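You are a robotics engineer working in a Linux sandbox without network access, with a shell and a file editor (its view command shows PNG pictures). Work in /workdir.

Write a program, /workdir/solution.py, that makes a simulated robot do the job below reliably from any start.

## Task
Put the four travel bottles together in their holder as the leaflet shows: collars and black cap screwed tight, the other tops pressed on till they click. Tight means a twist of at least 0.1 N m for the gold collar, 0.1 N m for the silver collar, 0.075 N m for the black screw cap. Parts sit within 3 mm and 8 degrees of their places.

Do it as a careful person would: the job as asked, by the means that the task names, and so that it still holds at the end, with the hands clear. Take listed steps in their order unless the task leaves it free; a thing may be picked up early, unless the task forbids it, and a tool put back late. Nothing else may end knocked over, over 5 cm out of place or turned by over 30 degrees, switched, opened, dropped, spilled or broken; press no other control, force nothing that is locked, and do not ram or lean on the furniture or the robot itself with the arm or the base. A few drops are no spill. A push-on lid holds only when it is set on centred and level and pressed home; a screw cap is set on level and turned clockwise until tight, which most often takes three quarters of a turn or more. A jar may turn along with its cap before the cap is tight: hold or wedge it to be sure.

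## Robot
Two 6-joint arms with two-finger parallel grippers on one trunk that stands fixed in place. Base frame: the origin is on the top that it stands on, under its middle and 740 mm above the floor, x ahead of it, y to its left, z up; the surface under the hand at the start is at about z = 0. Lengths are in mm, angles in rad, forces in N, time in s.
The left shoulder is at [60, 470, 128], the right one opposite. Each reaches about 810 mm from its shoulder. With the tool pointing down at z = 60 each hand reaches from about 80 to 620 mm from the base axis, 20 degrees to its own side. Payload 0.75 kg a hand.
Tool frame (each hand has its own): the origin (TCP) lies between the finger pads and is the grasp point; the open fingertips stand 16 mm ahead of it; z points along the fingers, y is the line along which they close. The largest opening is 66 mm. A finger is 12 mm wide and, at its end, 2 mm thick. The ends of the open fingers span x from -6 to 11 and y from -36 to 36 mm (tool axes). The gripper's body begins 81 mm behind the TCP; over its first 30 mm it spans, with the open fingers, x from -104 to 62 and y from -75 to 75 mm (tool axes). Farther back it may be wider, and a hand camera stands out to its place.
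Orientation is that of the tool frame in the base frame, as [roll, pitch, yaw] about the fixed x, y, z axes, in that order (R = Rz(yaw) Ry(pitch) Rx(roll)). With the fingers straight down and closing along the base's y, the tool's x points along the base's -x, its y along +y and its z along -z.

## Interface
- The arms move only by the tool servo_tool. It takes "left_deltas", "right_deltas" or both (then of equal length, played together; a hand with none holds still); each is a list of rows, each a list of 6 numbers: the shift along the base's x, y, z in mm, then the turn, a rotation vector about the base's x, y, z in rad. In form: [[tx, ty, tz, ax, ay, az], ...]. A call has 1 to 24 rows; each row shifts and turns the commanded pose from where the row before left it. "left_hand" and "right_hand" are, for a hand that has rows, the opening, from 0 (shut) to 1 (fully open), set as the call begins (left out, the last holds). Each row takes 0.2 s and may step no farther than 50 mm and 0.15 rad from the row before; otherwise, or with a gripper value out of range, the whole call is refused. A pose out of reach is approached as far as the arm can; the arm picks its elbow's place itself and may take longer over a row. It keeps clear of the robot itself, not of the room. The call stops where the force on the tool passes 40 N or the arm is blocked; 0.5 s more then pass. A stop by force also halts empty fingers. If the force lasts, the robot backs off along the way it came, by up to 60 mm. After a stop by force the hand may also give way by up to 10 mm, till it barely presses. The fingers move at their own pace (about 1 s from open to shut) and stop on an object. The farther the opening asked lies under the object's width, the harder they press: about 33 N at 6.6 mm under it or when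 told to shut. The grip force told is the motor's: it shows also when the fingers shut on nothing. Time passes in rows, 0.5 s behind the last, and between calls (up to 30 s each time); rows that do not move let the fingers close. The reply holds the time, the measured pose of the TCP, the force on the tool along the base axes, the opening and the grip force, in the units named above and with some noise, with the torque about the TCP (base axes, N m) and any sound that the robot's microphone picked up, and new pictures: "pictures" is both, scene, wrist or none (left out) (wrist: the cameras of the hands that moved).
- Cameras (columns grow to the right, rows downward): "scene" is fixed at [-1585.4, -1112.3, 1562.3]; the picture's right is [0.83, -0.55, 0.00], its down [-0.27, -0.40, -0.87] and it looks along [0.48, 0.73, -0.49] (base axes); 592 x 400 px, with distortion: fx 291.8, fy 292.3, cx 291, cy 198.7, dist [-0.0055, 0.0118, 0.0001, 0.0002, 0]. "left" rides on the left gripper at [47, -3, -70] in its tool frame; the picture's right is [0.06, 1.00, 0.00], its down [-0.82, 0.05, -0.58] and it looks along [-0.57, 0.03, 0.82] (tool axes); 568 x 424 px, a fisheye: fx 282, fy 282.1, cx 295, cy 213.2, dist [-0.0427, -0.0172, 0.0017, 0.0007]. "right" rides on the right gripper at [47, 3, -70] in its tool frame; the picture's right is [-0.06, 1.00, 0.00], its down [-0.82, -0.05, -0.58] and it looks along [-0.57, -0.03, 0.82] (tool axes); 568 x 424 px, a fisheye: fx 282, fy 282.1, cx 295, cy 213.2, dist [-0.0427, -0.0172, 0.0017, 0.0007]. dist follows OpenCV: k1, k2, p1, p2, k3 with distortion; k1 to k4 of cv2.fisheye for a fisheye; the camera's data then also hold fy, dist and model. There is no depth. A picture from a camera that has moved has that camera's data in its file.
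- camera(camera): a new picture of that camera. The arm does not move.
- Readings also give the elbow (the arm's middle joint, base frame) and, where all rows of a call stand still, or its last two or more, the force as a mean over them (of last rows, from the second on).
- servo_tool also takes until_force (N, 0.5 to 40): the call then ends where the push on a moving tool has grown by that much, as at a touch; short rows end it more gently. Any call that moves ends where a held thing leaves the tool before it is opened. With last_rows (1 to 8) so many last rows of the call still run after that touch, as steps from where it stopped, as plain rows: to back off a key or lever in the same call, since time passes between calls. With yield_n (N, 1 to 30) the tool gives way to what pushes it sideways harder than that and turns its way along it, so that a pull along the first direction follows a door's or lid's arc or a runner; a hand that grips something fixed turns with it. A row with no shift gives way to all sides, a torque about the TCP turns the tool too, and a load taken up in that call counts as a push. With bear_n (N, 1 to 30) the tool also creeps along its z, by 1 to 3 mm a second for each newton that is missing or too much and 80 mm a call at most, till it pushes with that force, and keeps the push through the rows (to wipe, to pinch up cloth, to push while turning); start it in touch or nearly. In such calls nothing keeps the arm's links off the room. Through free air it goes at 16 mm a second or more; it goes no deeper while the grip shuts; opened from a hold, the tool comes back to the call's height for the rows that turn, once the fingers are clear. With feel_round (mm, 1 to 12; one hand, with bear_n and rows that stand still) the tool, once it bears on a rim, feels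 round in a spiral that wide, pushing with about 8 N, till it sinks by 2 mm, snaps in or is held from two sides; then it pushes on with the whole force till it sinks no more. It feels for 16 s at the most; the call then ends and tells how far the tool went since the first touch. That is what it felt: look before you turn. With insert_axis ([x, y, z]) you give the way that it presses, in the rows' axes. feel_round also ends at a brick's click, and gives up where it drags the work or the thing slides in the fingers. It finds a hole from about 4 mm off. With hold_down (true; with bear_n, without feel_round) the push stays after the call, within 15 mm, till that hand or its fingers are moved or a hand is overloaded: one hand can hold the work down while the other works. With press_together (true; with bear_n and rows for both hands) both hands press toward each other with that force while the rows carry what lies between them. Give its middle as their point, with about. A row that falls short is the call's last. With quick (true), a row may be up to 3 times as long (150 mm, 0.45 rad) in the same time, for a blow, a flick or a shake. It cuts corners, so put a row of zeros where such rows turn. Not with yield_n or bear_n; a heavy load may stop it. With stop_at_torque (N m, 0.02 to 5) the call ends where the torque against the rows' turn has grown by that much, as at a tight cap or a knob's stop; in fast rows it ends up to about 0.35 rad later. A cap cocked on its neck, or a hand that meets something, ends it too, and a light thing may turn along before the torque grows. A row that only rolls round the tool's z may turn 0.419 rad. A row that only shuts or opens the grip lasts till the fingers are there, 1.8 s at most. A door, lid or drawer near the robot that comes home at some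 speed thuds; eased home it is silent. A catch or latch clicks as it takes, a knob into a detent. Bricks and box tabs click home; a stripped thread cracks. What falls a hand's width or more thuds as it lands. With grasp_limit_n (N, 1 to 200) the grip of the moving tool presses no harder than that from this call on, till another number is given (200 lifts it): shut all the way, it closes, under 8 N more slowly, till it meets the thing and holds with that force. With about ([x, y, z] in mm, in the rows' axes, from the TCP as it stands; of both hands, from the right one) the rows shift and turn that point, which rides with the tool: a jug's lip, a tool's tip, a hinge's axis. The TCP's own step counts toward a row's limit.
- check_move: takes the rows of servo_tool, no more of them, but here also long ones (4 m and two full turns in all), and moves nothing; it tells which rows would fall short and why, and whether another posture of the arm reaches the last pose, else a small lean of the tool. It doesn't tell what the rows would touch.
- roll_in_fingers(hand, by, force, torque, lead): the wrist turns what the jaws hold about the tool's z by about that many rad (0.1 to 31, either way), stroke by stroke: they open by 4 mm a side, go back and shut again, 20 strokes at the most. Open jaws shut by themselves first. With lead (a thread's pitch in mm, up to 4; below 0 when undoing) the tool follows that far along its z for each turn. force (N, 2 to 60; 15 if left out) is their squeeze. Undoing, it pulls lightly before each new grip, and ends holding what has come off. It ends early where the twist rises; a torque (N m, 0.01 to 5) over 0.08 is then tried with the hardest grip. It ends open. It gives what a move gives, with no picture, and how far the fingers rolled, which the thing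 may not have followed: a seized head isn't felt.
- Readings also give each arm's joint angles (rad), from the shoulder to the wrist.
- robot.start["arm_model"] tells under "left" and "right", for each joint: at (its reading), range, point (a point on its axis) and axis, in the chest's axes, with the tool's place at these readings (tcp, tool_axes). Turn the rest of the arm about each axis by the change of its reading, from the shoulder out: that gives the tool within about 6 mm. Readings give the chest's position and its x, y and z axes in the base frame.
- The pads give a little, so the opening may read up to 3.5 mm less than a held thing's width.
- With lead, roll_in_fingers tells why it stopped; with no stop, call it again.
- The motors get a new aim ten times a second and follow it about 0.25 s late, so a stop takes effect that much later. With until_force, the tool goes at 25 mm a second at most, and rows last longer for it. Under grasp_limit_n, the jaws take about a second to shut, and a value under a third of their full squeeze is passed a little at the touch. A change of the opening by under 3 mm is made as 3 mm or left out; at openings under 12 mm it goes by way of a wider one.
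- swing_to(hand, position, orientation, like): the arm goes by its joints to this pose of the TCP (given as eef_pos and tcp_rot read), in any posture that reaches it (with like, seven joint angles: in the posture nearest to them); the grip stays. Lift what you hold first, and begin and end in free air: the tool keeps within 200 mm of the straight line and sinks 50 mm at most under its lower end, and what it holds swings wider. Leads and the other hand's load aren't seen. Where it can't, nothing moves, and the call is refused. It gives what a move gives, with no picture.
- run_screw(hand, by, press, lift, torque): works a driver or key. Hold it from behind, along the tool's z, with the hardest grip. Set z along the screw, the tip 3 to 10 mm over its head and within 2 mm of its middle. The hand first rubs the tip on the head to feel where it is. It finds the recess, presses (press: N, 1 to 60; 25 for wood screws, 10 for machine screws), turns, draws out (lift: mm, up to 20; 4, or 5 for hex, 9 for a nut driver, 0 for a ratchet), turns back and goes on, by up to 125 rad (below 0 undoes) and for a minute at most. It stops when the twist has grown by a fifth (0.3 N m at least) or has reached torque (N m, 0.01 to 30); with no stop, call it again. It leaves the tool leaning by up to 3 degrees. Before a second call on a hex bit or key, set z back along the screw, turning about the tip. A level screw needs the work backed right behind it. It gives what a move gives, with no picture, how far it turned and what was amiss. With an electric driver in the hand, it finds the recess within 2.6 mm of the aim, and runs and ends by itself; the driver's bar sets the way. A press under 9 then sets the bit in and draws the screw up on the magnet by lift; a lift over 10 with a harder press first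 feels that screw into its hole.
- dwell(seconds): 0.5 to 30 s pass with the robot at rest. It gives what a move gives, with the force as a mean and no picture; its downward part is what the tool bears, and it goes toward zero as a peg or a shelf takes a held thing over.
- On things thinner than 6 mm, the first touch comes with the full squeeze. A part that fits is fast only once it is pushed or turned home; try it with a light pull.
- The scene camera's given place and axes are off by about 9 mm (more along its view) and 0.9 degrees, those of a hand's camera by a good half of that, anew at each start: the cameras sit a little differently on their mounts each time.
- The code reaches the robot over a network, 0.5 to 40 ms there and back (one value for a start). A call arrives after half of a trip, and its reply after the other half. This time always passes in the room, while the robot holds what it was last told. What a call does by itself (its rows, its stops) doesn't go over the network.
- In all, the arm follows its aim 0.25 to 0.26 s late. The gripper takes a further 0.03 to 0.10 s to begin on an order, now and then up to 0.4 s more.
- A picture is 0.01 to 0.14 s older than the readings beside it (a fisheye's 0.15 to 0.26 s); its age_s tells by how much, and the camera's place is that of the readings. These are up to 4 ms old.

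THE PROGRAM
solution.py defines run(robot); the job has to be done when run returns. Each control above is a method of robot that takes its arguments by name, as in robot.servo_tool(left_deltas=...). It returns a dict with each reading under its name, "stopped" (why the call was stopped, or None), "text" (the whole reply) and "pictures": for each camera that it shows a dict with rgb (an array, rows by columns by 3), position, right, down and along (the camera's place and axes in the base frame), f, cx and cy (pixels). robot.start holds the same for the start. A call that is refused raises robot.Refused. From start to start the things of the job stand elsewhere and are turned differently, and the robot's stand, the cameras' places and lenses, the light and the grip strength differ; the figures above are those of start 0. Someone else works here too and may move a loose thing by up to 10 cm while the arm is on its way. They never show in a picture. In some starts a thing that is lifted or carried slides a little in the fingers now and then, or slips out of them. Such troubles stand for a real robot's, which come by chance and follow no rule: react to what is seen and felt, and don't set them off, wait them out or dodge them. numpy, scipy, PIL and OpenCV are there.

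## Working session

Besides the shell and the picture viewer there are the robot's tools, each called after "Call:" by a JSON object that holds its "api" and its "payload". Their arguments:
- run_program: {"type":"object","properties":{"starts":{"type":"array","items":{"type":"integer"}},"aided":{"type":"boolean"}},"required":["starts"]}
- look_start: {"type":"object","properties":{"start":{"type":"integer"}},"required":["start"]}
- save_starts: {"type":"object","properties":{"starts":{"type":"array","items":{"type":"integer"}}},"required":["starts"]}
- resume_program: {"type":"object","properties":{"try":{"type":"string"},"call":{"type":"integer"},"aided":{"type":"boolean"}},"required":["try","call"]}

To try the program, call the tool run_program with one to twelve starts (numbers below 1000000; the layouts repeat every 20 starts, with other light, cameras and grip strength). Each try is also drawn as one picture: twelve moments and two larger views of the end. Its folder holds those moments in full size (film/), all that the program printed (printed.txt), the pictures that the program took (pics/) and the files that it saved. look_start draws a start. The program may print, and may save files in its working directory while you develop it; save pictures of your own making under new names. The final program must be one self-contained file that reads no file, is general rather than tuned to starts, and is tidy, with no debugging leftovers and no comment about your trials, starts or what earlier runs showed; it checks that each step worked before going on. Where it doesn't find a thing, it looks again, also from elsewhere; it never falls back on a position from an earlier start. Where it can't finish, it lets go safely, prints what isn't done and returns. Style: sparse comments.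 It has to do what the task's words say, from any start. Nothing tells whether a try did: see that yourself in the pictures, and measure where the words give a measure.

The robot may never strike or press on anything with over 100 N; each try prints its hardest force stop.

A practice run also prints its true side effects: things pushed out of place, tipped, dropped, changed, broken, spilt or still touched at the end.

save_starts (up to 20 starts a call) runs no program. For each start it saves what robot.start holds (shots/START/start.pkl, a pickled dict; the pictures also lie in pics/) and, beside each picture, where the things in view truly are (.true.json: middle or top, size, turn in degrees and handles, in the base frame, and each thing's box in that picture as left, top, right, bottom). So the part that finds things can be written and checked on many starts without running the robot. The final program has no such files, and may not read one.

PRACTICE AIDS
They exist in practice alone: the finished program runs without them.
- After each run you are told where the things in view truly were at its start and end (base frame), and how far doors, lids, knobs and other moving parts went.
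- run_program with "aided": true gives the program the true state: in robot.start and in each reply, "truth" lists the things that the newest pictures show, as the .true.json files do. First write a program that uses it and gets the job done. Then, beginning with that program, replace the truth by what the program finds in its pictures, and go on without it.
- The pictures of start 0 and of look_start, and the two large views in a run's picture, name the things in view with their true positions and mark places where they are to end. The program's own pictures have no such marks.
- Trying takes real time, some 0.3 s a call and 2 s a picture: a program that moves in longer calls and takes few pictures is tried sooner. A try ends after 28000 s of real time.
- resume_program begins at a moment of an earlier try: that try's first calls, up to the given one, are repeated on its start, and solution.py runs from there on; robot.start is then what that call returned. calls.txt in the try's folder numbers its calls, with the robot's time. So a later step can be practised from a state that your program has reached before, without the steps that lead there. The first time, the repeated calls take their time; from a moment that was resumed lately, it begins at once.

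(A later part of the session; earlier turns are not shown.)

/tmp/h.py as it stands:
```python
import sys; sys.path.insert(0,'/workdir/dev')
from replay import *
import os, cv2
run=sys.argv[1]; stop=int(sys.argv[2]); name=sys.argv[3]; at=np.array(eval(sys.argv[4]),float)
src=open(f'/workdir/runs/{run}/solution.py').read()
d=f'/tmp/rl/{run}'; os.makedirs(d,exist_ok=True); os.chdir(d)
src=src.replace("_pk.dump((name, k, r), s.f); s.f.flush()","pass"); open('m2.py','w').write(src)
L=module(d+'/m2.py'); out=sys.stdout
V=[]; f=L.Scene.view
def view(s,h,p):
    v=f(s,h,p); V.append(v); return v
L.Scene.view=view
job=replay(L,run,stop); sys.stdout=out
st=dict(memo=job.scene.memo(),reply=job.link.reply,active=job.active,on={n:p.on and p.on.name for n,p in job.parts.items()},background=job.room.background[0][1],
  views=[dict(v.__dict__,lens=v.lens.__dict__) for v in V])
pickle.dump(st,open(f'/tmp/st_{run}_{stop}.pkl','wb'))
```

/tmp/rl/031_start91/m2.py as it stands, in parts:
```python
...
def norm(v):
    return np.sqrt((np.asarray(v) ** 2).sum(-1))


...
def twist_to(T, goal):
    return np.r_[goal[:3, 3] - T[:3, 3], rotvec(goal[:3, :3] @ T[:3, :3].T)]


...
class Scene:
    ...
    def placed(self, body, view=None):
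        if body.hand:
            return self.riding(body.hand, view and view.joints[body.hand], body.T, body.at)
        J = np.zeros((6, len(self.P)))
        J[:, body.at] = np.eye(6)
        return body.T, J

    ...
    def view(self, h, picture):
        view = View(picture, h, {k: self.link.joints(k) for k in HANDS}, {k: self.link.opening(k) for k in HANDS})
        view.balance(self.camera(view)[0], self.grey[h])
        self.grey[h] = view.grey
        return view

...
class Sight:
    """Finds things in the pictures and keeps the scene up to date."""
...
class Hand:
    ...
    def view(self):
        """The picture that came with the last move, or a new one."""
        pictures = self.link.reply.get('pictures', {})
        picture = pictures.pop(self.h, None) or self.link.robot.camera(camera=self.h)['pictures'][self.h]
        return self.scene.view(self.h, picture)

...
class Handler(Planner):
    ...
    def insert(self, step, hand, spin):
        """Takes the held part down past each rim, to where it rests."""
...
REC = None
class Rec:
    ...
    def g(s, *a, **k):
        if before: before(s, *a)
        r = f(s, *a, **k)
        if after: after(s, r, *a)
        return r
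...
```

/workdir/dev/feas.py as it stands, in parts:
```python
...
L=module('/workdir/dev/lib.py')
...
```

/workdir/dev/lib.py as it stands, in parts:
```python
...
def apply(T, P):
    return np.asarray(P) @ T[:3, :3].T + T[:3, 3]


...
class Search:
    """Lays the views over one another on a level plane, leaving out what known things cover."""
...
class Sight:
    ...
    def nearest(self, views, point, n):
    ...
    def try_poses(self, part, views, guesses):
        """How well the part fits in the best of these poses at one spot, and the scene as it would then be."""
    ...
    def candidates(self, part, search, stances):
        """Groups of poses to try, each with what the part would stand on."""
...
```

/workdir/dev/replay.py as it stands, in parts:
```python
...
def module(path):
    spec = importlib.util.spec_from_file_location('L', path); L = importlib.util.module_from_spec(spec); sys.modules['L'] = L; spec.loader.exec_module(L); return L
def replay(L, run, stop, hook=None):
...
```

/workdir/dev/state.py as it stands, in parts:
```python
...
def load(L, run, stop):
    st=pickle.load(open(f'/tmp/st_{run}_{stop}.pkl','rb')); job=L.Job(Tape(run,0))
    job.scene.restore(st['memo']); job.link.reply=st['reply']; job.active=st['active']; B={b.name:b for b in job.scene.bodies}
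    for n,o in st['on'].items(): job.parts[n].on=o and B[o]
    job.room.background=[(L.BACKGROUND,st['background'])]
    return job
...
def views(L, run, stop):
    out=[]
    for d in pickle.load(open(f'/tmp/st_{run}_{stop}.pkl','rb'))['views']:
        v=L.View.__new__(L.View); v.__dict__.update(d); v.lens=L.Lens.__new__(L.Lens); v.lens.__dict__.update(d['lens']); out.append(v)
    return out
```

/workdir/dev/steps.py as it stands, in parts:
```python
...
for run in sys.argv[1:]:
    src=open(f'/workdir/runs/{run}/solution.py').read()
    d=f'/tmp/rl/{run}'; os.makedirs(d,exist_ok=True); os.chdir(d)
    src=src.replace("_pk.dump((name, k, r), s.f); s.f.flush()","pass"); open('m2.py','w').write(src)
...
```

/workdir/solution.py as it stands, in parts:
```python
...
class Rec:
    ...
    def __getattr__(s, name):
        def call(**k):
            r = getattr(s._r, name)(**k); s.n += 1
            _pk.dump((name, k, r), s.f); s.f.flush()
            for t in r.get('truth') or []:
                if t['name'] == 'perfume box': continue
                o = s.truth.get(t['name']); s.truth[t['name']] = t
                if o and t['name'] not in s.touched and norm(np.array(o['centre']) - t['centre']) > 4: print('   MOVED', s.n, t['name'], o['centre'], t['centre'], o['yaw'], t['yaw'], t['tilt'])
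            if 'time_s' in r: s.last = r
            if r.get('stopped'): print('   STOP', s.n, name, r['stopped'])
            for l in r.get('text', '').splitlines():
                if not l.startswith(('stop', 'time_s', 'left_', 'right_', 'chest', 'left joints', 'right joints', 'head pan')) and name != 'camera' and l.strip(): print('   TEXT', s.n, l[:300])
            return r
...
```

```bash
cd /workdir && cat > /tmp/q3.py <<'EOF'
import sys; sys.path.insert(0,'/workdir/dev')
from feas import *
for s in L.STEPS: print(s.name, list(s.grips), [round(g.at,1) for g in s.grips.values()][:5])
EOF
python /tmp/q3.py; (timeout 560 python dev/feas.py 106,107,99,91 "[1,4,5]" 8 v > /tmp/f1.txt 2>&1 &); timeout 560 python dev/feas.py 106,107,99,91 "[7,8,9,11]" 8 v; cat /tmp/f1.txt
```

```text
spray bottle [('body', -140), ('body', -125), ('body', -110), ('body', -90), -75, ('body', -75), -60, ('body', -60), -52, ('body', -52), -45, ('body', -45), -30, -15, 0, 15, 30, ('body', 45), ('body', 52), ('body', 60), ('body', 75), ('body', 90), ('body', 110), ('body', 125), ('body', 140)] [np.float64(36.7), np.float64(36.7), np.float64(36.7), np.float64(36.7), 70.5]
dropper bottle [('body', -140), ('body', -125), ('body', -110), ('body', -90), -75, ('body', -75), -60, ('body', -60), -52, ('body', -52), -45, ('body', -45), -30, -15, 0, 15, 30, ('body', 45), ('body', 52), ('body', 60), ('body', 75), ('body', 90), ('body', 110), ('body', 125), ('body', 140)] [np.float64(33.4), np.float64(33.4), np.float64(33.4), np.float64(33.4), 64.5]
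roller bottle [('body', -140), ('body', -125), ('body', -110), ('body', -90), -75, ('body', -75), -60, ('body', -60), -52, ('body', -52), -45, ('body', -45), -30, -15, 0, 15, 30, ('body', 45), ('body', 52), ('body', 60), ('body', 75), ('body', 90), ('body', 110), ('body', 125), ('body', 140)] [np.float64(36.7), np.float64(36.7), np.float64(36.7), np.float64(36.7), 70.5]
dabber bottle [('body', -140), ('body', -125), ('body', -110), ('body', -90), -75, ('body', -75), -60, ('body', -60), -52, ('body', -52), -45, ('body', -45), -30, -15, 0, 15, 30, ('body', 45), ('body', 52), ('body', 60), ('body', 75), ('body', 90), ('body', 110), ('body', 125), ('body', 140)] [np.float64(25.7), np.float64(25.7), np.float64(25.7), np.float64(25.7), 50.5]
spray pump [-75, -60, -52, -45, -30, -15, 0, 15] [74, 74, 74, 74, 74]
pipette [-75, -60, -52, -45, -30, -15, 0, 15] [70, 70, 70, 70, 70]
roller ball [-140, -125, -110, -90, -75, -60, -52, -45, -30, -15, 0, 15, 30, 45, 52, 60, 75, 90, 110, 125, 140, ('ends', 1), ('ends', -1)] [14, 14, 14, 14, 14]
glass stopper [-140, -125, -110, -90, -75, -60, -52, -45, -30, -15, 0, 15, 30, 45, 52, 60, 75, 90, 110, 125, 140] [54, 54, 54, 54, 54]
gold collar [-75, -60, -52, -45, -30, -15, 0, 15] [12, 12, 12, 12, 12]
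silver collar [-140, -125, -110, -90, -75, -60, -52, -45, -30, -15, 0, 15, 30, 45, 52, 60, 75, 90, 110, 125, 140] [8.5, 8.5, 8.5, 8.5, 8.5]
black screw cap [-140, -125, -110, -90, -75, -60, -52, -45, -30, -15, 0, 15, 30, 45, 52, 60, 75, 90, 110, 125, 140, ('ends', 1), ('ends', -1)] [18, 18, 18, 18, 18]
spray head [-140, -125, -110, -90, -75, -60, -52, -45, -30, -15, 0, 15, 30, 45, 52, 60, 75, 90, 110, 125, 140] [8.5, 8.5, 8.5, 8.5, 8.5]
red bulb [-140, -125, -110, -90, -75, -60, -52, -45, -30, -15, 0, 15, 30, 45, 52, 60, 75, 90, 110, 125, 140, ('ends', 1), ('ends', -1)] [17, 17, 17, 17, 17]
blue cap [-140, -125, -110, -90, -75, -60, -52, -45, -30, -15, 0, 15, 30, 45, 52, 60, 75, 90, 110, 125, 140, ('ends', 1), ('ends', -1)] [30, 30, 30, 30, 30]
glass stopper {'ok': 28, 'fixture': 3, 'loose': 1} 33s
   106#6 fixture [ 286. -193.] [ 0.3 -1.   0. ]
   107#0 fixture [ 392. -335.] [-0.2  1.   0. ]
   107#2 fixture [ 389. -279.] [0. 1. 0.]
   99#1 loose [ 217. -161.] [-0.4  0.9  0. ]
gold collar {'fixture': 9, 'ok': 22, 'noplace': 1} 11s
   106#0 fixture [ 370. -229.] [-0. -0. -1.]
   106#1 fixture [ 369. -264.] [-0.  0. -1.]
   106#2 fixture [ 362. -191.] [-0. -0. -1.]
   106#6 fixture [ 342. -258.] [ 0.  0. -1.]
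   107#3 noplace [ 250. -377.] [ 0.8 -0.6  0. ]
   99#1 fixture [ 418. -284.] [ 0.  0. -1.]
   99#4 fixture [ 509. -347.] [-0. -0. -1.]
   99#5 fixture [ 482. -300.] [-0. -0. -1.]
   99#6 fixture [ 518. -348.] [ 0.  0. -1.]
   91#2 fixture [208. -73.] [ 0. -0. -1.]
silver collar {'ok': 25, 'noplace': 7} 23s
   106#7 noplace [340. 173.] [-0.  0. -1.]
   107#0 noplace [164.  -6.] [-0. -0. -1.]
   99#0 noplace [285. -32.] [-0. -0. -1.]
   99#2 noplace [377.  -8.] [ 0. -0. -1.]
   99#3 noplace [433. -61.] [-0. -0. -1.]
   99#7 noplace [398. -29.] [ 0.  0. -1.]
   91#2 noplace [356. -14.] [-0. -0. -1.]
spray head {'fixture': 1, 'ok': 20, 'noplace': 11} 27s
   106#0 fixture [285. -77.] [-0.7 -0.7  0. ]
   106#3 noplace [286. -61.] [-1.  0.  0.]
   106#4 noplace [311. -76.] [-0.9 -0.4  0. ]
   106#5 noplace [329. -80.] [-0.8  0.6  0. ]
   106#6 noplace [ 327. -101.] [-0.7 -0.7  0. ]
   107#2 noplace [ 390. -288.] [-0.5 -0.9  0. ]
   107#4 noplace [ 397. -368.] [-1.  -0.1  0. ]
   107#6 noplace [ 347. -174.] [ 1.  -0.2  0. ]
   91#0 noplace [ 274. -141.] [-0.  1.  0.]
   91#1 noplace [ 301. -247.] [0.1 1.  0. ]
   91#5 noplace [ 290. -267.] [0.8 0.6 0. ]
   91#6 noplace [ 244. -353.] [0.6 0.8 0. ]
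dropper bottle {'ok': 27, 'noplace': 5} 23s
   106#4 noplace [182.  60.] [ 1.  -0.2  0. ]
   107#0 noplace [379.  16.] [-0.9  0.3  0. ]
   107#3 noplace [360.   4.] [-1.   0.2  0. ]
   91#1 noplace [133.  52.] [-0.4 -0.9  0. ]
   91#7 noplace [31. 98.] [ 0.5 -0.9  0. ]
spray pump {'ok': 24, 'fixture': 6, 'loose': 2} 13s
   106#1 fixture [ 252. -320.] [0.2 1.  0. ]
   106#2 fixture [ 246. -355.] [ 0.2 -1.   0. ]
   106#6 loose [ 293. -261.] [1.  0.1 0. ]
   107#1 fixture [ 371. -154.] [-0.9 -0.4  0. ]
   107#3 loose [ 415. -253.] [0. 1. 0.]
   99#7 fixture [ 255. -196.] [ 0.5 -0.9  0. ]
   91#0 fixture [345. -92.] [-0.6 -0.8  0. ]
   91#3 fixture [ 351. -107.] [-0.3 -1.   0. ]
pipette {'fixture': 11, 'ok': 19, 'loose': 2} 13s
   106#0 fixture [ 348. -405.] [-0.6  0.8  0. ]
   106#1 fixture [ 235. -300.] [ 0.3 -0.9  0. ]
   106#3 fixture [ 226. -379.] [-0.2 -1.   0. ]
   106#4 fixture [ 229. -340.] [1.  0.3 0. ]
   106#6 fixture [ 285. -158.] [-0.  1.  0.]
   106#7 loose [ 331. -115.] [-0.7  0.7  0. ]
   107#7 loose [ 402. -257.] [-0.1  1.   0. ]
   99#1 fixture [ 249. -312.] [0.2 1.  0. ]
   99#5 fixture [ 232. -234.] [1.  0.2 0. ]
   99#6 fixture [ 241. -193.] [0.7 0.7 0. ]
   91#2 fixture [ 278. -225.] [ 0.8 -0.6  0. ]
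   91#4 fixture [ 380. -269.] [-0.  1.  0.]
   91#6 fixture [ 397. -277.] [-0.5 -0.8  0. ]
```

```bash
cd /workdir && (python /tmp/h.py 031_start94 80 x 0 > /dev/null 2>&1 &); python /tmp/h.py 031_start101 26 x 0; cat > /tmp/q4.py <<'EOF'
import sys; sys.path.insert(0,'/workdir/dev')
from state import *
L=module('/workdir/dev/lib.py')
job=load(L,'031_start101',26); V=views(L,'031_start101',26); print(len(V), job.sight.leaflet.T[:3,3], job.sight.rack.T[:3,3], job.sight.holder.T[:3,3])
p=job.parts['pipette']; print(p.T); p.T=None
S=L.Search(job.scene,V)
for g,on in job.sight.candidates(p,S,[L.LYING]):
    s,m=job.sight.try_poses(p,V,g); c=L.apply(g[0][0],p.shape.centre)
    if s>.3 or on: print(c.round(),on and on.name,round(s,2),[v.idx for v in job.sight.nearest(V,c,4)])
EOF
python /tmp/q4.py; cat dev/show.py | head -50
```

```text
22 [513. -18.   0.] [ 347.92 -233.7     0.  ] [290.91  65.16   0.  ]
[[  -0.      1.      0.03  508.26]
 [   0.      0.03   -1.   -161.37]
 [  -1.     -0.     -0.      7.54]
 [   0.      0.      0.      1.  ]]
[ 349. -166.   49.] rack 0.38 [16, 2, 4, 9]
[ 348. -211.   49.] rack 0.61 [16, 2, 17, 5]
[ 348. -256.   49.] rack 0.0 [17, 16, 2, 5]
[ 347. -301.   49.] rack 0.0 [17, 6, 14, 5]
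[ 126. -570.    7.] None 0.31 [6, 19]
[ 510. -228.    7.] None 0.69 [15, 16, 14, 17]
[ 642. -576.    7.] None 0.44 [14, 6, 9]
[ 678. -231.    7.] None 0.51 [15, 16, 9, 6]
[-30. 408.   7.] None 0.47 [25]
[ 330. -345.    7.] None 0.49 [17, 6, 5, 18]
[273. 225.   7.] None 0.55 [24, 11, 12, 8]
[ -36. -411.    7.] None 0.48 [18]
[ 102. -360.    7.] None 0.41 [18, 19, 5, 17]
[ 600. -231.    7.] None 0.59 [15, 16, 17, 6]
[ 129. -375.    7.] None 0.49 [18, 19, 5, 17]
[ 636. -231.    7.] None 0.61 [15, 16, 9, 6]
[ 234. -576.    7.] None 0.48 [6, 19, 5]
[-24. -63.   7.] None 0.55 [5]
[ 645. -273.    7.] None 0.41 [15, 16, 6, 9]
[ 24. 354.   7.] None 0.58 [26, 25, 24]
"""show.py run idx,idx,... size cols [names] [pad]: overlays of the noted state"""
import sys; sys.path.insert(0,'/workdir/dev')
from rp import *
ims=[]
for run,ids in zip(sys.argv[1].split('+'),sys.argv[2].split('+')):
    sg,V,tr=load2(run); sc=sg.scene; byi={(v.idx,v.h):v for v in V}; LL=looks(run); B={b.name:b for b in sc.bodies}
    for i in map(int,ids.split(',')):
        L=[L for L in LL if L[0]==i]; v=[v for v in V if v.idx>=i][0]; i=v.idx; L=[L for L in LL if L[0]==i]
        if not L: ims.append(zoom(dict(rgb=v.rgb),(150,90,410,350),int(sys.argv[3])/260,.8,grid=0)); continue
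        L=L[-1]; set_state(sc,L); names=(sys.argv[5] if len(sys.argv)>5 and sys.argv[5] else L[2]).split(',')
        ims.append(draw(sc,byi[L[0],L[1]],[B[n] for n in names if n in B],box=int(sys.argv[3]),pad=int(sys.argv[6]) if len(sys.argv)>6 else 25,gamma=.8))
tile(ims,'/tmp/o.png',int(sys.argv[4]))
```

```bash
cd /workdir && grep -B4 -A3 "MOVED 69" runs/031_start119/out.txt | cut -c1-170; echo; grep -B6 -A4 "TROUBLE" runs/031_start107/out.txt | cut -c1-170;  echo; grep -B5 -A4 "TROUBLE" runs/031_start127/out.txt | cut -c1-170; grep -E "^(6[6-9]|70) " runs/031_start119/ctl.txt | cut -c1-150
```

```text
[44 116s]   left  [-0.2  0.2 -0. ] (240 110 z8 yaw180 tilt0) None
[44 116s] dropper bottle take left 0 [273 300 z-0 tilt0] (274 301 z0 yaw-149 tilt0)
[57 139s]   left  [-0.1 -0.3 -0. ] (240 45 z8 yaw-179 tilt0) None
[57 139s] roller bottle take left 0 [504 320 z-0 tilt0] (504 321 z0 yaw-52 tilt0)
   MOVED 69 blue cap [179.0, -55.0, 17.0] [147.0, -7.0, 17.0] 102.0 28.0 90
[70 164s]   left  [-0.  -0.2 -0. ] (240 -13 z8 yaw-88 tilt0) None
[70 164s] dabber bottle take left -15 [57 94 z-0 tilt0] (60 95 z0 yaw-126 tilt0)
[83 197s]   left  [ 0.  -0.4  0. ] (240 -71 z8 yaw0 tilt0) None

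[536 906s]     unseen ['pipette'] ['(289 -5 z18 yaw-81 tilt0)']
[536 906s]   left FAST [-0.   0.2 -0.1] (289 -5 z81 yaw-54 tilt0) (290 -5 z8 yaw0 tilt0)
[536 906s]   end? [-0.98 -0.18]
[537 911s]   end: [-0.98 -0.18]
[537 911s] blue cap take right 110 [391 -193 z17 tilt90] (387 -195 z-1 yaw100 tilt90)
[552 941s]     unseen ['blue cap'] ['(189 3 z-7 yaw0 tilt90)']
[552 941s] TROUBLE Lost('not where it was') F[ 1  0 -5] M[ 0.15 -0.02  0.12] op 66.0 0N
[554 946s]   found blue cap 0.88 [193 3 z17 tilt90] (189 3 z-7 yaw0 tilt90)
[554 946s]   end? [ 0. -1.]
[555 950s]   end: [0. 1.]
[555 950s] blue cap take left -60 [193 4 z17 tilt90] (189 3 z-7 yaw0 tilt90)

[278 503s]     unseen ['dropper bottle', 'pipette'] ['(290 -5 z8 yaw-1 tilt0)', '(290 -5 z18 yaw-62 tilt0)']
[284 513s]     unseen ['pipette'] ['(290 -5 z18 yaw-62 tilt0)']
[285 514s]     unseen ['pipette'] ['(290 -5 z18 yaw-62 tilt0)']
[287 517s]     unseen ['pipette'] ['(290 -5 z18 yaw-62 tilt0)']
[287 517s]     in hand off [-7.7  0.9  7. ] 31deg [297 -10 z77 tilt32] (290 -4 z83 yaw-175 tilt1)
[287 517s] TROUBLE Trouble('out of reach') F[-4  8 -4] M[ 0.07 -0.01 -0.02] op 22.8 33N
[289 525s]     in hand off [-7.5  1.   6.7] 30deg [150 6 z43 tilt1] (146 5 z45 yaw-66 tilt33)
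[295 533s]   set down [142 1 z-0 tilt0] (140 1 z0 yaw-76 tilt0)
[295 533s] silver collar take left 0 [142 1 z-0 tilt0] (140 1 z0 yaw-76 tilt0)
[297 540s]     unseen ['pipette'] ['(290 -5 z18 yaw-62 tilt0)']
--
[514 862s]   end: [ 0.93 -0.37]
[514 862s] red bulb take left 110 [243 102 z9 tilt90] (239 102 z-1 yaw158 tilt88)
[515 866s]     unseen ['dropper bottle', 'silver collar', 'pipette'] ['(290 -5 z8 yaw0 tilt0)', '(290 -5 z67 yaw21 tilt0)', '(290 -6 z18 yaw-62 tilt0)']
[516 868s]     unseen ['dropper bottle', 'silver collar', 'pipette'] ['(290 -5 z8 yaw0 tilt0)', '(290 -5 z67 yaw21 tilt0)', '(290 -6 z18 yaw-62 tilt0)']
[527 888s]     unseen ['red bulb'] ['(192 7 z-3 yaw2 tilt88)']
[527 888s] TROUBLE Lost('not where it was') F[ 0  0 -6] M[-0.08 -0.05  0.01] op 65.8 0N
[529 893s]   found red bulb 0.87 [196 7 z9 tilt90] (192 7 z-3 yaw2 tilt88)
[529 893s]   end? [ 0.06 -1.  ]
[530 897s]   end: [ 0.06 -1.  ]
[530 897s] red bulb take left 60 [196 7 z9 tilt90] (192 7 z-3 yaw2 tilt88)
66 l 4 0 mv [  0   6  31   0 -34   1] err [ 0  0 -1  0 -1  4] mm [ 0.2 -0.3  0.3] lead [ 0 10  8  0  0  0] play [ 4.3 10.3  7.4  1.2  1.   4.3]
67 l 3 0 mv [  0   8  30   0 -38   0] err [ 0 -1 -4  0  3  2] mm [ 0.1 -0.4  1.9] lead [ 0 12 11  0 -4 -2] play [ 4.3 10.3  7.4  1.2  1.   4.3]
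70 l 5 1 mv [  0 -17 -88   0 105   0] err [ 0  6 -3  0  1  0] mm [ 0.2 -0.3 -2.2] lead [  0 -14  -5   0   0   0] play [ 4.3 10.6  7.4  1.2  1.   4.3]
```

```bash
cd /workdir && for d in runs/028_* runs/031_* runs/02[0-4]_*; do grep "in hand off" $d/out.txt | awk -v d=$(basename $d) '{k=$0; sub(/.*in hand off/,"",k); n=$1; gsub(/\[/,"",n); if (n-last>6) print d, n, k; last=n}'; done | cut -c1-130 | head -70
```

```text
028_start71 73  [-2.2  0.  -1.7] 1deg [289 -73 z49 tilt2] (289 -72 z49 yaw7 tilt1)
028_start71 170  [-1.1 -0.2  2.4] 2deg [288 -71 z66 tilt1] (289 -71 z66 yaw-44 tilt0)
028_start71 187  [ 0.1 -0.   4. ] 1deg [288 110 z119 tilt0] (290 111 z118 yaw106 tilt2)
028_start71 365  [ 4.2 -0.   5.5] 1deg [289 -16 z118 tilt0] (290 -15 z118 yaw132 tilt1)
028_start71 453  [ 0.7  0.1 -2.5] 0deg [286 106 z127 tilt0] (289 107 z126 yaw-62 tilt0)
028_start71 510  [3.2 0.  3.6] 0deg [282 108 z130 tilt0] (285 109 z129 yaw178 tilt0)
028_start71 519  [3.2 0.  3.6] 0deg [288 108 z92 tilt1] (290 109 z92 yaw179 tilt1)
028_start72 94  [-1.9 -0.1  2.6] 1deg [237 12 z85 tilt1] (240 8 z85 yaw-15 tilt1)
028_start72 124  [ 2.4 -0.   1.6] 1deg [237 -112 z96 tilt0] (241 -113 z94 yaw45 tilt1)
028_start72 337  [-2.4  0.   5.2] 1deg [236 -112 z117 tilt1] (241 -113 z117 yaw-31 tilt0)
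028_start72 494  [-2.   0.1  3.6] 1deg [235 9 z134 tilt1] (240 9 z135 yaw38 tilt0)
028_start74 351  [-1.  -0.1  2.9] 1deg [288 -62 z116 tilt1] (291 -64 z116 yaw166 tilt1)
028_start74 498  [-2.7  0.  -1.6] 3deg [284 60 z132 tilt3] (288 58 z130 yaw180 tilt180)
028_start74 526  [-1.7 -0.3 -4.6] 8deg [284 62 z119 tilt0] (287 60 z118 yaw178 tilt178)
028_start74 533  [-1.9 -0.3 -5.7] 9deg [283 60 z117 tilt1] (288 58 z114 yaw178 tilt178)
028_start74 544  [-2.1 -0.5 -7.4] 12deg [284 59 z115 tilt2] (288 57 z112 yaw178 tilt177)
028_start74 577  [ -1.3  -0.8 -13.7] 0deg [292 64 z110 tilt2] (295 61 z109 yaw178 tilt170)
028_start80 349  [-1.2 -0.1  3.1] 1deg [166 36 z32 tilt91] (168 32 z18 yaw180 tilt90)
028_start81 32  [-1.9  0.  -2.4] 0deg [291 157 z45 tilt0] (290 160 z45 yaw0 tilt1)
028_start81 151  [-2.5  0.2  1.4] 1deg [292 35 z85 tilt0] (292 38 z83 yaw177 tilt1)
028_start85 63  [-1.6 -0.1 -2. ] 1deg [296 -5 z40 tilt1] (291 -6 z40 yaw-90 tilt1)
028_start85 117  [-0.6 -0.2  3.1] 2deg [296 61 z81 tilt1] (290 59 z82 yaw-75 tilt1)
028_start85 380  [ 3.5 -0.   4.5] 1deg [296 -63 z115 tilt0] (291 -63 z115 yaw-53 tilt0)
028_start85 511  [-1.7 -0.   2.4] 0deg [296 -3 z111 tilt0] (292 -3 z111 yaw60 tilt2)
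028_start86 94  [-0.8  0.   2.7] 0deg [240 7 z100 tilt1] (238 10 z100 yaw-31 tilt1)
028_start86 245  [-0.6 -0.1  2.6] 2deg [240 -175 z66 tilt1] (240 -170 z67 yaw-30 tilt1)
028_start86 446  [3.7 0.  4.9] 1deg [240 -119 z114 tilt1] (239 -114 z114 yaw-41 tilt1)
028_start86 564  [ 2.8 -0.   5.2] 1deg [242 -59 z109 tilt1] (242 -53 z109 yaw47 tilt2)
028_start86 603  [2.3 0.  4.7] 0deg [242 3 z131 tilt1] (238 8 z131 yaw123 tilt1)
028_start87 87  [-3.7 -0.4  4.3] 3deg [294 63 z80 tilt2] (289 59 z84 yaw-76 tilt1)
028_start87 476  [-1.4  0.  -0.2] 12deg [290 58 z126 tilt12] (287 58 z126 yaw131 tilt1)
028_start88 140  [-1.8  0.   3.5] 0deg [287 -64 z102 tilt1] (290 -63 z102 yaw-36 tilt1)
028_start88 359  [ 5.2 -0.   4.8] 0deg [286 -63 z118 tilt1] (289 -63 z118 yaw-40 tilt1)
028_start88 468  [-1.  -0.1  3. ] 1deg [286 -4 z112 tilt0] (291 -4 z112 yaw18 tilt2)
028_start89 117  [ 0.5 -0.1  3.1] 0deg [284 38 z98 tilt0] (288 38 z98 yaw-35 tilt0)
028_start89 167  [1.4 0.  2.9] 1deg [286 160 z123 tilt1] (290 160 z123 yaw155 tilt0)
028_start89 276  [-0.6  0.1 -0.1] 0deg [285 95 z82 tilt0] (290 95 z81 yaw-108 tilt5)
028_start89 482  [ 2.2  0.1 -2. ] 1deg [286 159 z126 tilt0] (291 159 z124 yaw-69 tilt1)
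031_start101 404  [-2.  0.  2.] 0deg [420 -42 z32 tilt90] (420 -35 z18 yaw-176 tilt89)
031_start101 568  [-1.9  0.1  3.8] 0deg [166 4 z36 tilt90] (165 9 z16 yaw0 tilt90)
031_start106 33  [-0.7  0.   2.5] 0deg [242 4 z29 tilt0] (240 10 z28 yaw-90 tilt0)
031_start106 279  [-1.7 -0.1 -2.4] 1deg [241 -61 z112 tilt1] (240 -55 z113 yaw92 tilt0)
031_start106 373  [ 3.9 -0.   5.3] 1deg [240 -119 z116 tilt0] (238 -114 z116 yaw-38 tilt0)
031_start106 496  [ 3.4 -0.1  5.9] 1deg [241 -62 z112 tilt1] (240 -56 z112 yaw57 tilt2)
031_start106 524  [1.9 0.  4.8] 0deg [242 3 z130 tilt1] (239 9 z130 yaw-47 tilt1)
031_start107 137  [ 2.4  0.  -0.8] 1deg [293 -61 z87 tilt0] (289 -64 z86 yaw61 tilt0)
031_start119 494  [0.6 0.1 2.5] 1deg [238 43 z112 tilt1] (242 45 z113 yaw8 tilt2)
031_start119 524  [-1.4 -0.1  3.4] 1deg [237 106 z135 tilt1] (238 107 z135 yaw103 tilt0)
031_start127 96  [-3.5 -0.3  4. ] 3deg [294 61 z96 tilt3] (289 58 z99 yaw-61 tilt0)
031_start127 287  [-7.7  0.9  7. ] 31deg [297 -10 z77 tilt32] (290 -4 z83 yaw-175 tilt1)
031_start90 59  [-3.   0.2 -3.1] 0deg [237 37 z43 tilt1] (239 36 z42 yaw-2 tilt0)
031_start90 121  [-1.4 -0.   2.6] 0deg [360 8 z30 tilt90] (362 7 z22 yaw-178 tilt89)
031_start90 523  [-1.7 -0.   2.6] 1deg [232 161 z129 tilt2] (234 160 z128 yaw-165 tilt0)
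031_start91 372  [ 2.9 -0.   5.7] 0deg [288 -14 z119 tilt0] (291 -14 z119 yaw-61 tilt0)
031_start91 528  [3.3 0.  5.6] 0deg [287 111 z133 tilt1] (286 110 z132 yaw177 tilt0)
031_start91 539  [3.3 0.  5.6] 0deg [287 110 z89 tilt1] (287 109 z88 yaw177 tilt1)
031_start92 116  [2.2 0.  1.8] 1deg [238 -111 z93 tilt0] (242 -112 z94 yaw45 tilt0)
031_start92 139  [-1.3 -0.1  2.4] 3deg [237 -169 z66 tilt1] (240 -171 z67 yaw-30 tilt1)
031_start92 163  [-0.1 -0.1 -0.2] 13deg [236 12 z88 tilt15] (239 10 z83 yaw134 tilt16)
031_start92 336  [0.1 0.1 4.2] 1deg [236 -110 z116 tilt1] (240 -112 z116 yaw-33 tilt0)
031_start92 344  [-0.2  0.1  4.6] 1deg [236 -110 z87 tilt0] (241 -112 z88 yaw-34 tilt2)
031_start92 499  [2.4 0.  1.6] 0deg [237 15 z131 tilt1] (240 13 z131 yaw-6 tilt1)
031_start93 122  [-2.2  0.1  2.5] 0deg [281 -10 z104 tilt1] (290 -13 z104 yaw177 tilt1)
031_start93 256  [-0.4 -0.2  2.2] 4deg [281 47 z80 tilt0] (289 45 z81 yaw96 tilt4)
031_start93 502  [-1.3 -0.1  3.3] 1deg [280 111 z132 tilt1] (287 110 z132 yaw-150 tilt0)
031_start99 187  [-1.2 -0.   0.7] 8deg [239 109 z89 tilt9] (240 110 z85 yaw-177 tilt10)
031_start99 517  [ 0.5 -1.  -0.5] 3deg [375 4 z38 tilt87] (377 5 z19 yaw129 tilt92)
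020_start40 116  [ 1.1 -0.1  2.3] 1deg [294 -50 z79 tilt0] (292 -55 z79 yaw-97 tilt0)
020_start40 357  [-0.6 -0.   3.9] 1deg [180 21 z33 tilt89] (178 16 z19 yaw179 tilt90)
020_start50 158  [-1.9 -0.   3.2] 0deg [237 38 z101 tilt0] (238 37 z100 yaw17 tilt1)grep: runs/022_start68/out.txt: No such file or directory
grep: runs/023_start68/out.txt: No such file or directory
grep: runs/024_start60/out.txt: No such file or directory
```

```bash
cd /workdir && cat > /tmp/q5.py <<'EOF'
import sys, os; sys.path.insert(0,'/workdir/dev')
from replay import *
for run in sys.argv[1:]:
    src=open(f'/workdir/runs/{run}/solution.py').read()
    d=f'/tmp/rl/{run}'; os.makedirs(d,exist_ok=True); os.chdir(d)
    src=src.replace("_pk.dump((name, k, r), s.f); s.f.flush()","pass"); open('m2.py','w').write(src)
    L=module(d+'/m2.py'); out=sys.stdout
    f=L.Sight.track; last=[None]
    def track(s,view,body,image=None,leeway=None,least=.55,f=f):
        T0=body.T; r=f(s,view,body,image,leeway,least)
        if leeway is not None and least==.6 and r.taken:
            tw=L.twist_to(T0,body.T); t=L.REC.truth.get(body.name); e=np.degrees(np.arccos(np.clip(s.scene.placed(body)[0][2,2],-1,1)))
            print(run,view.idx,body.name,'hand' if body.hand else body.on and body.on.name,'first q%.2f n%d'%(last[0].quality,last[0].count),'second q%.2f n%d s%.0f'%(r.quality,r.count,r.surprise),tw[:3].round(1),'%.0fdeg'%np.degrees(L.norm(tw[3:])),'tilt %.0f true %s'%(e,t and t['tilt']),file=out,flush=True)
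        last[0]=r
        return r
    L.Sight.track=track
    replay(L,run,9999); sys.stdout=out
EOF
(python /tmp/q5.py 031_start127 031_start92 031_start99 031_start90 031_start107 > /tmp/s1.txt 2>&1 &) ; python /tmp/q5.py 031_start91 031_start106 031_start93 031_start119 028_start74; sleep 20; cat /tmp/s1.txt
```

```text
031_start127 287 silver collar hand first q0.50 n63 second q0.75 n51 s7 [-10.8   1.1   5.8] 32deg tilt 32 true 1
031_start92 163 gold collar hand first q0.49 n69 second q0.76 n73 s1 [ 2.8 -0.1 -0.7] 15deg tilt 15 true 16
```

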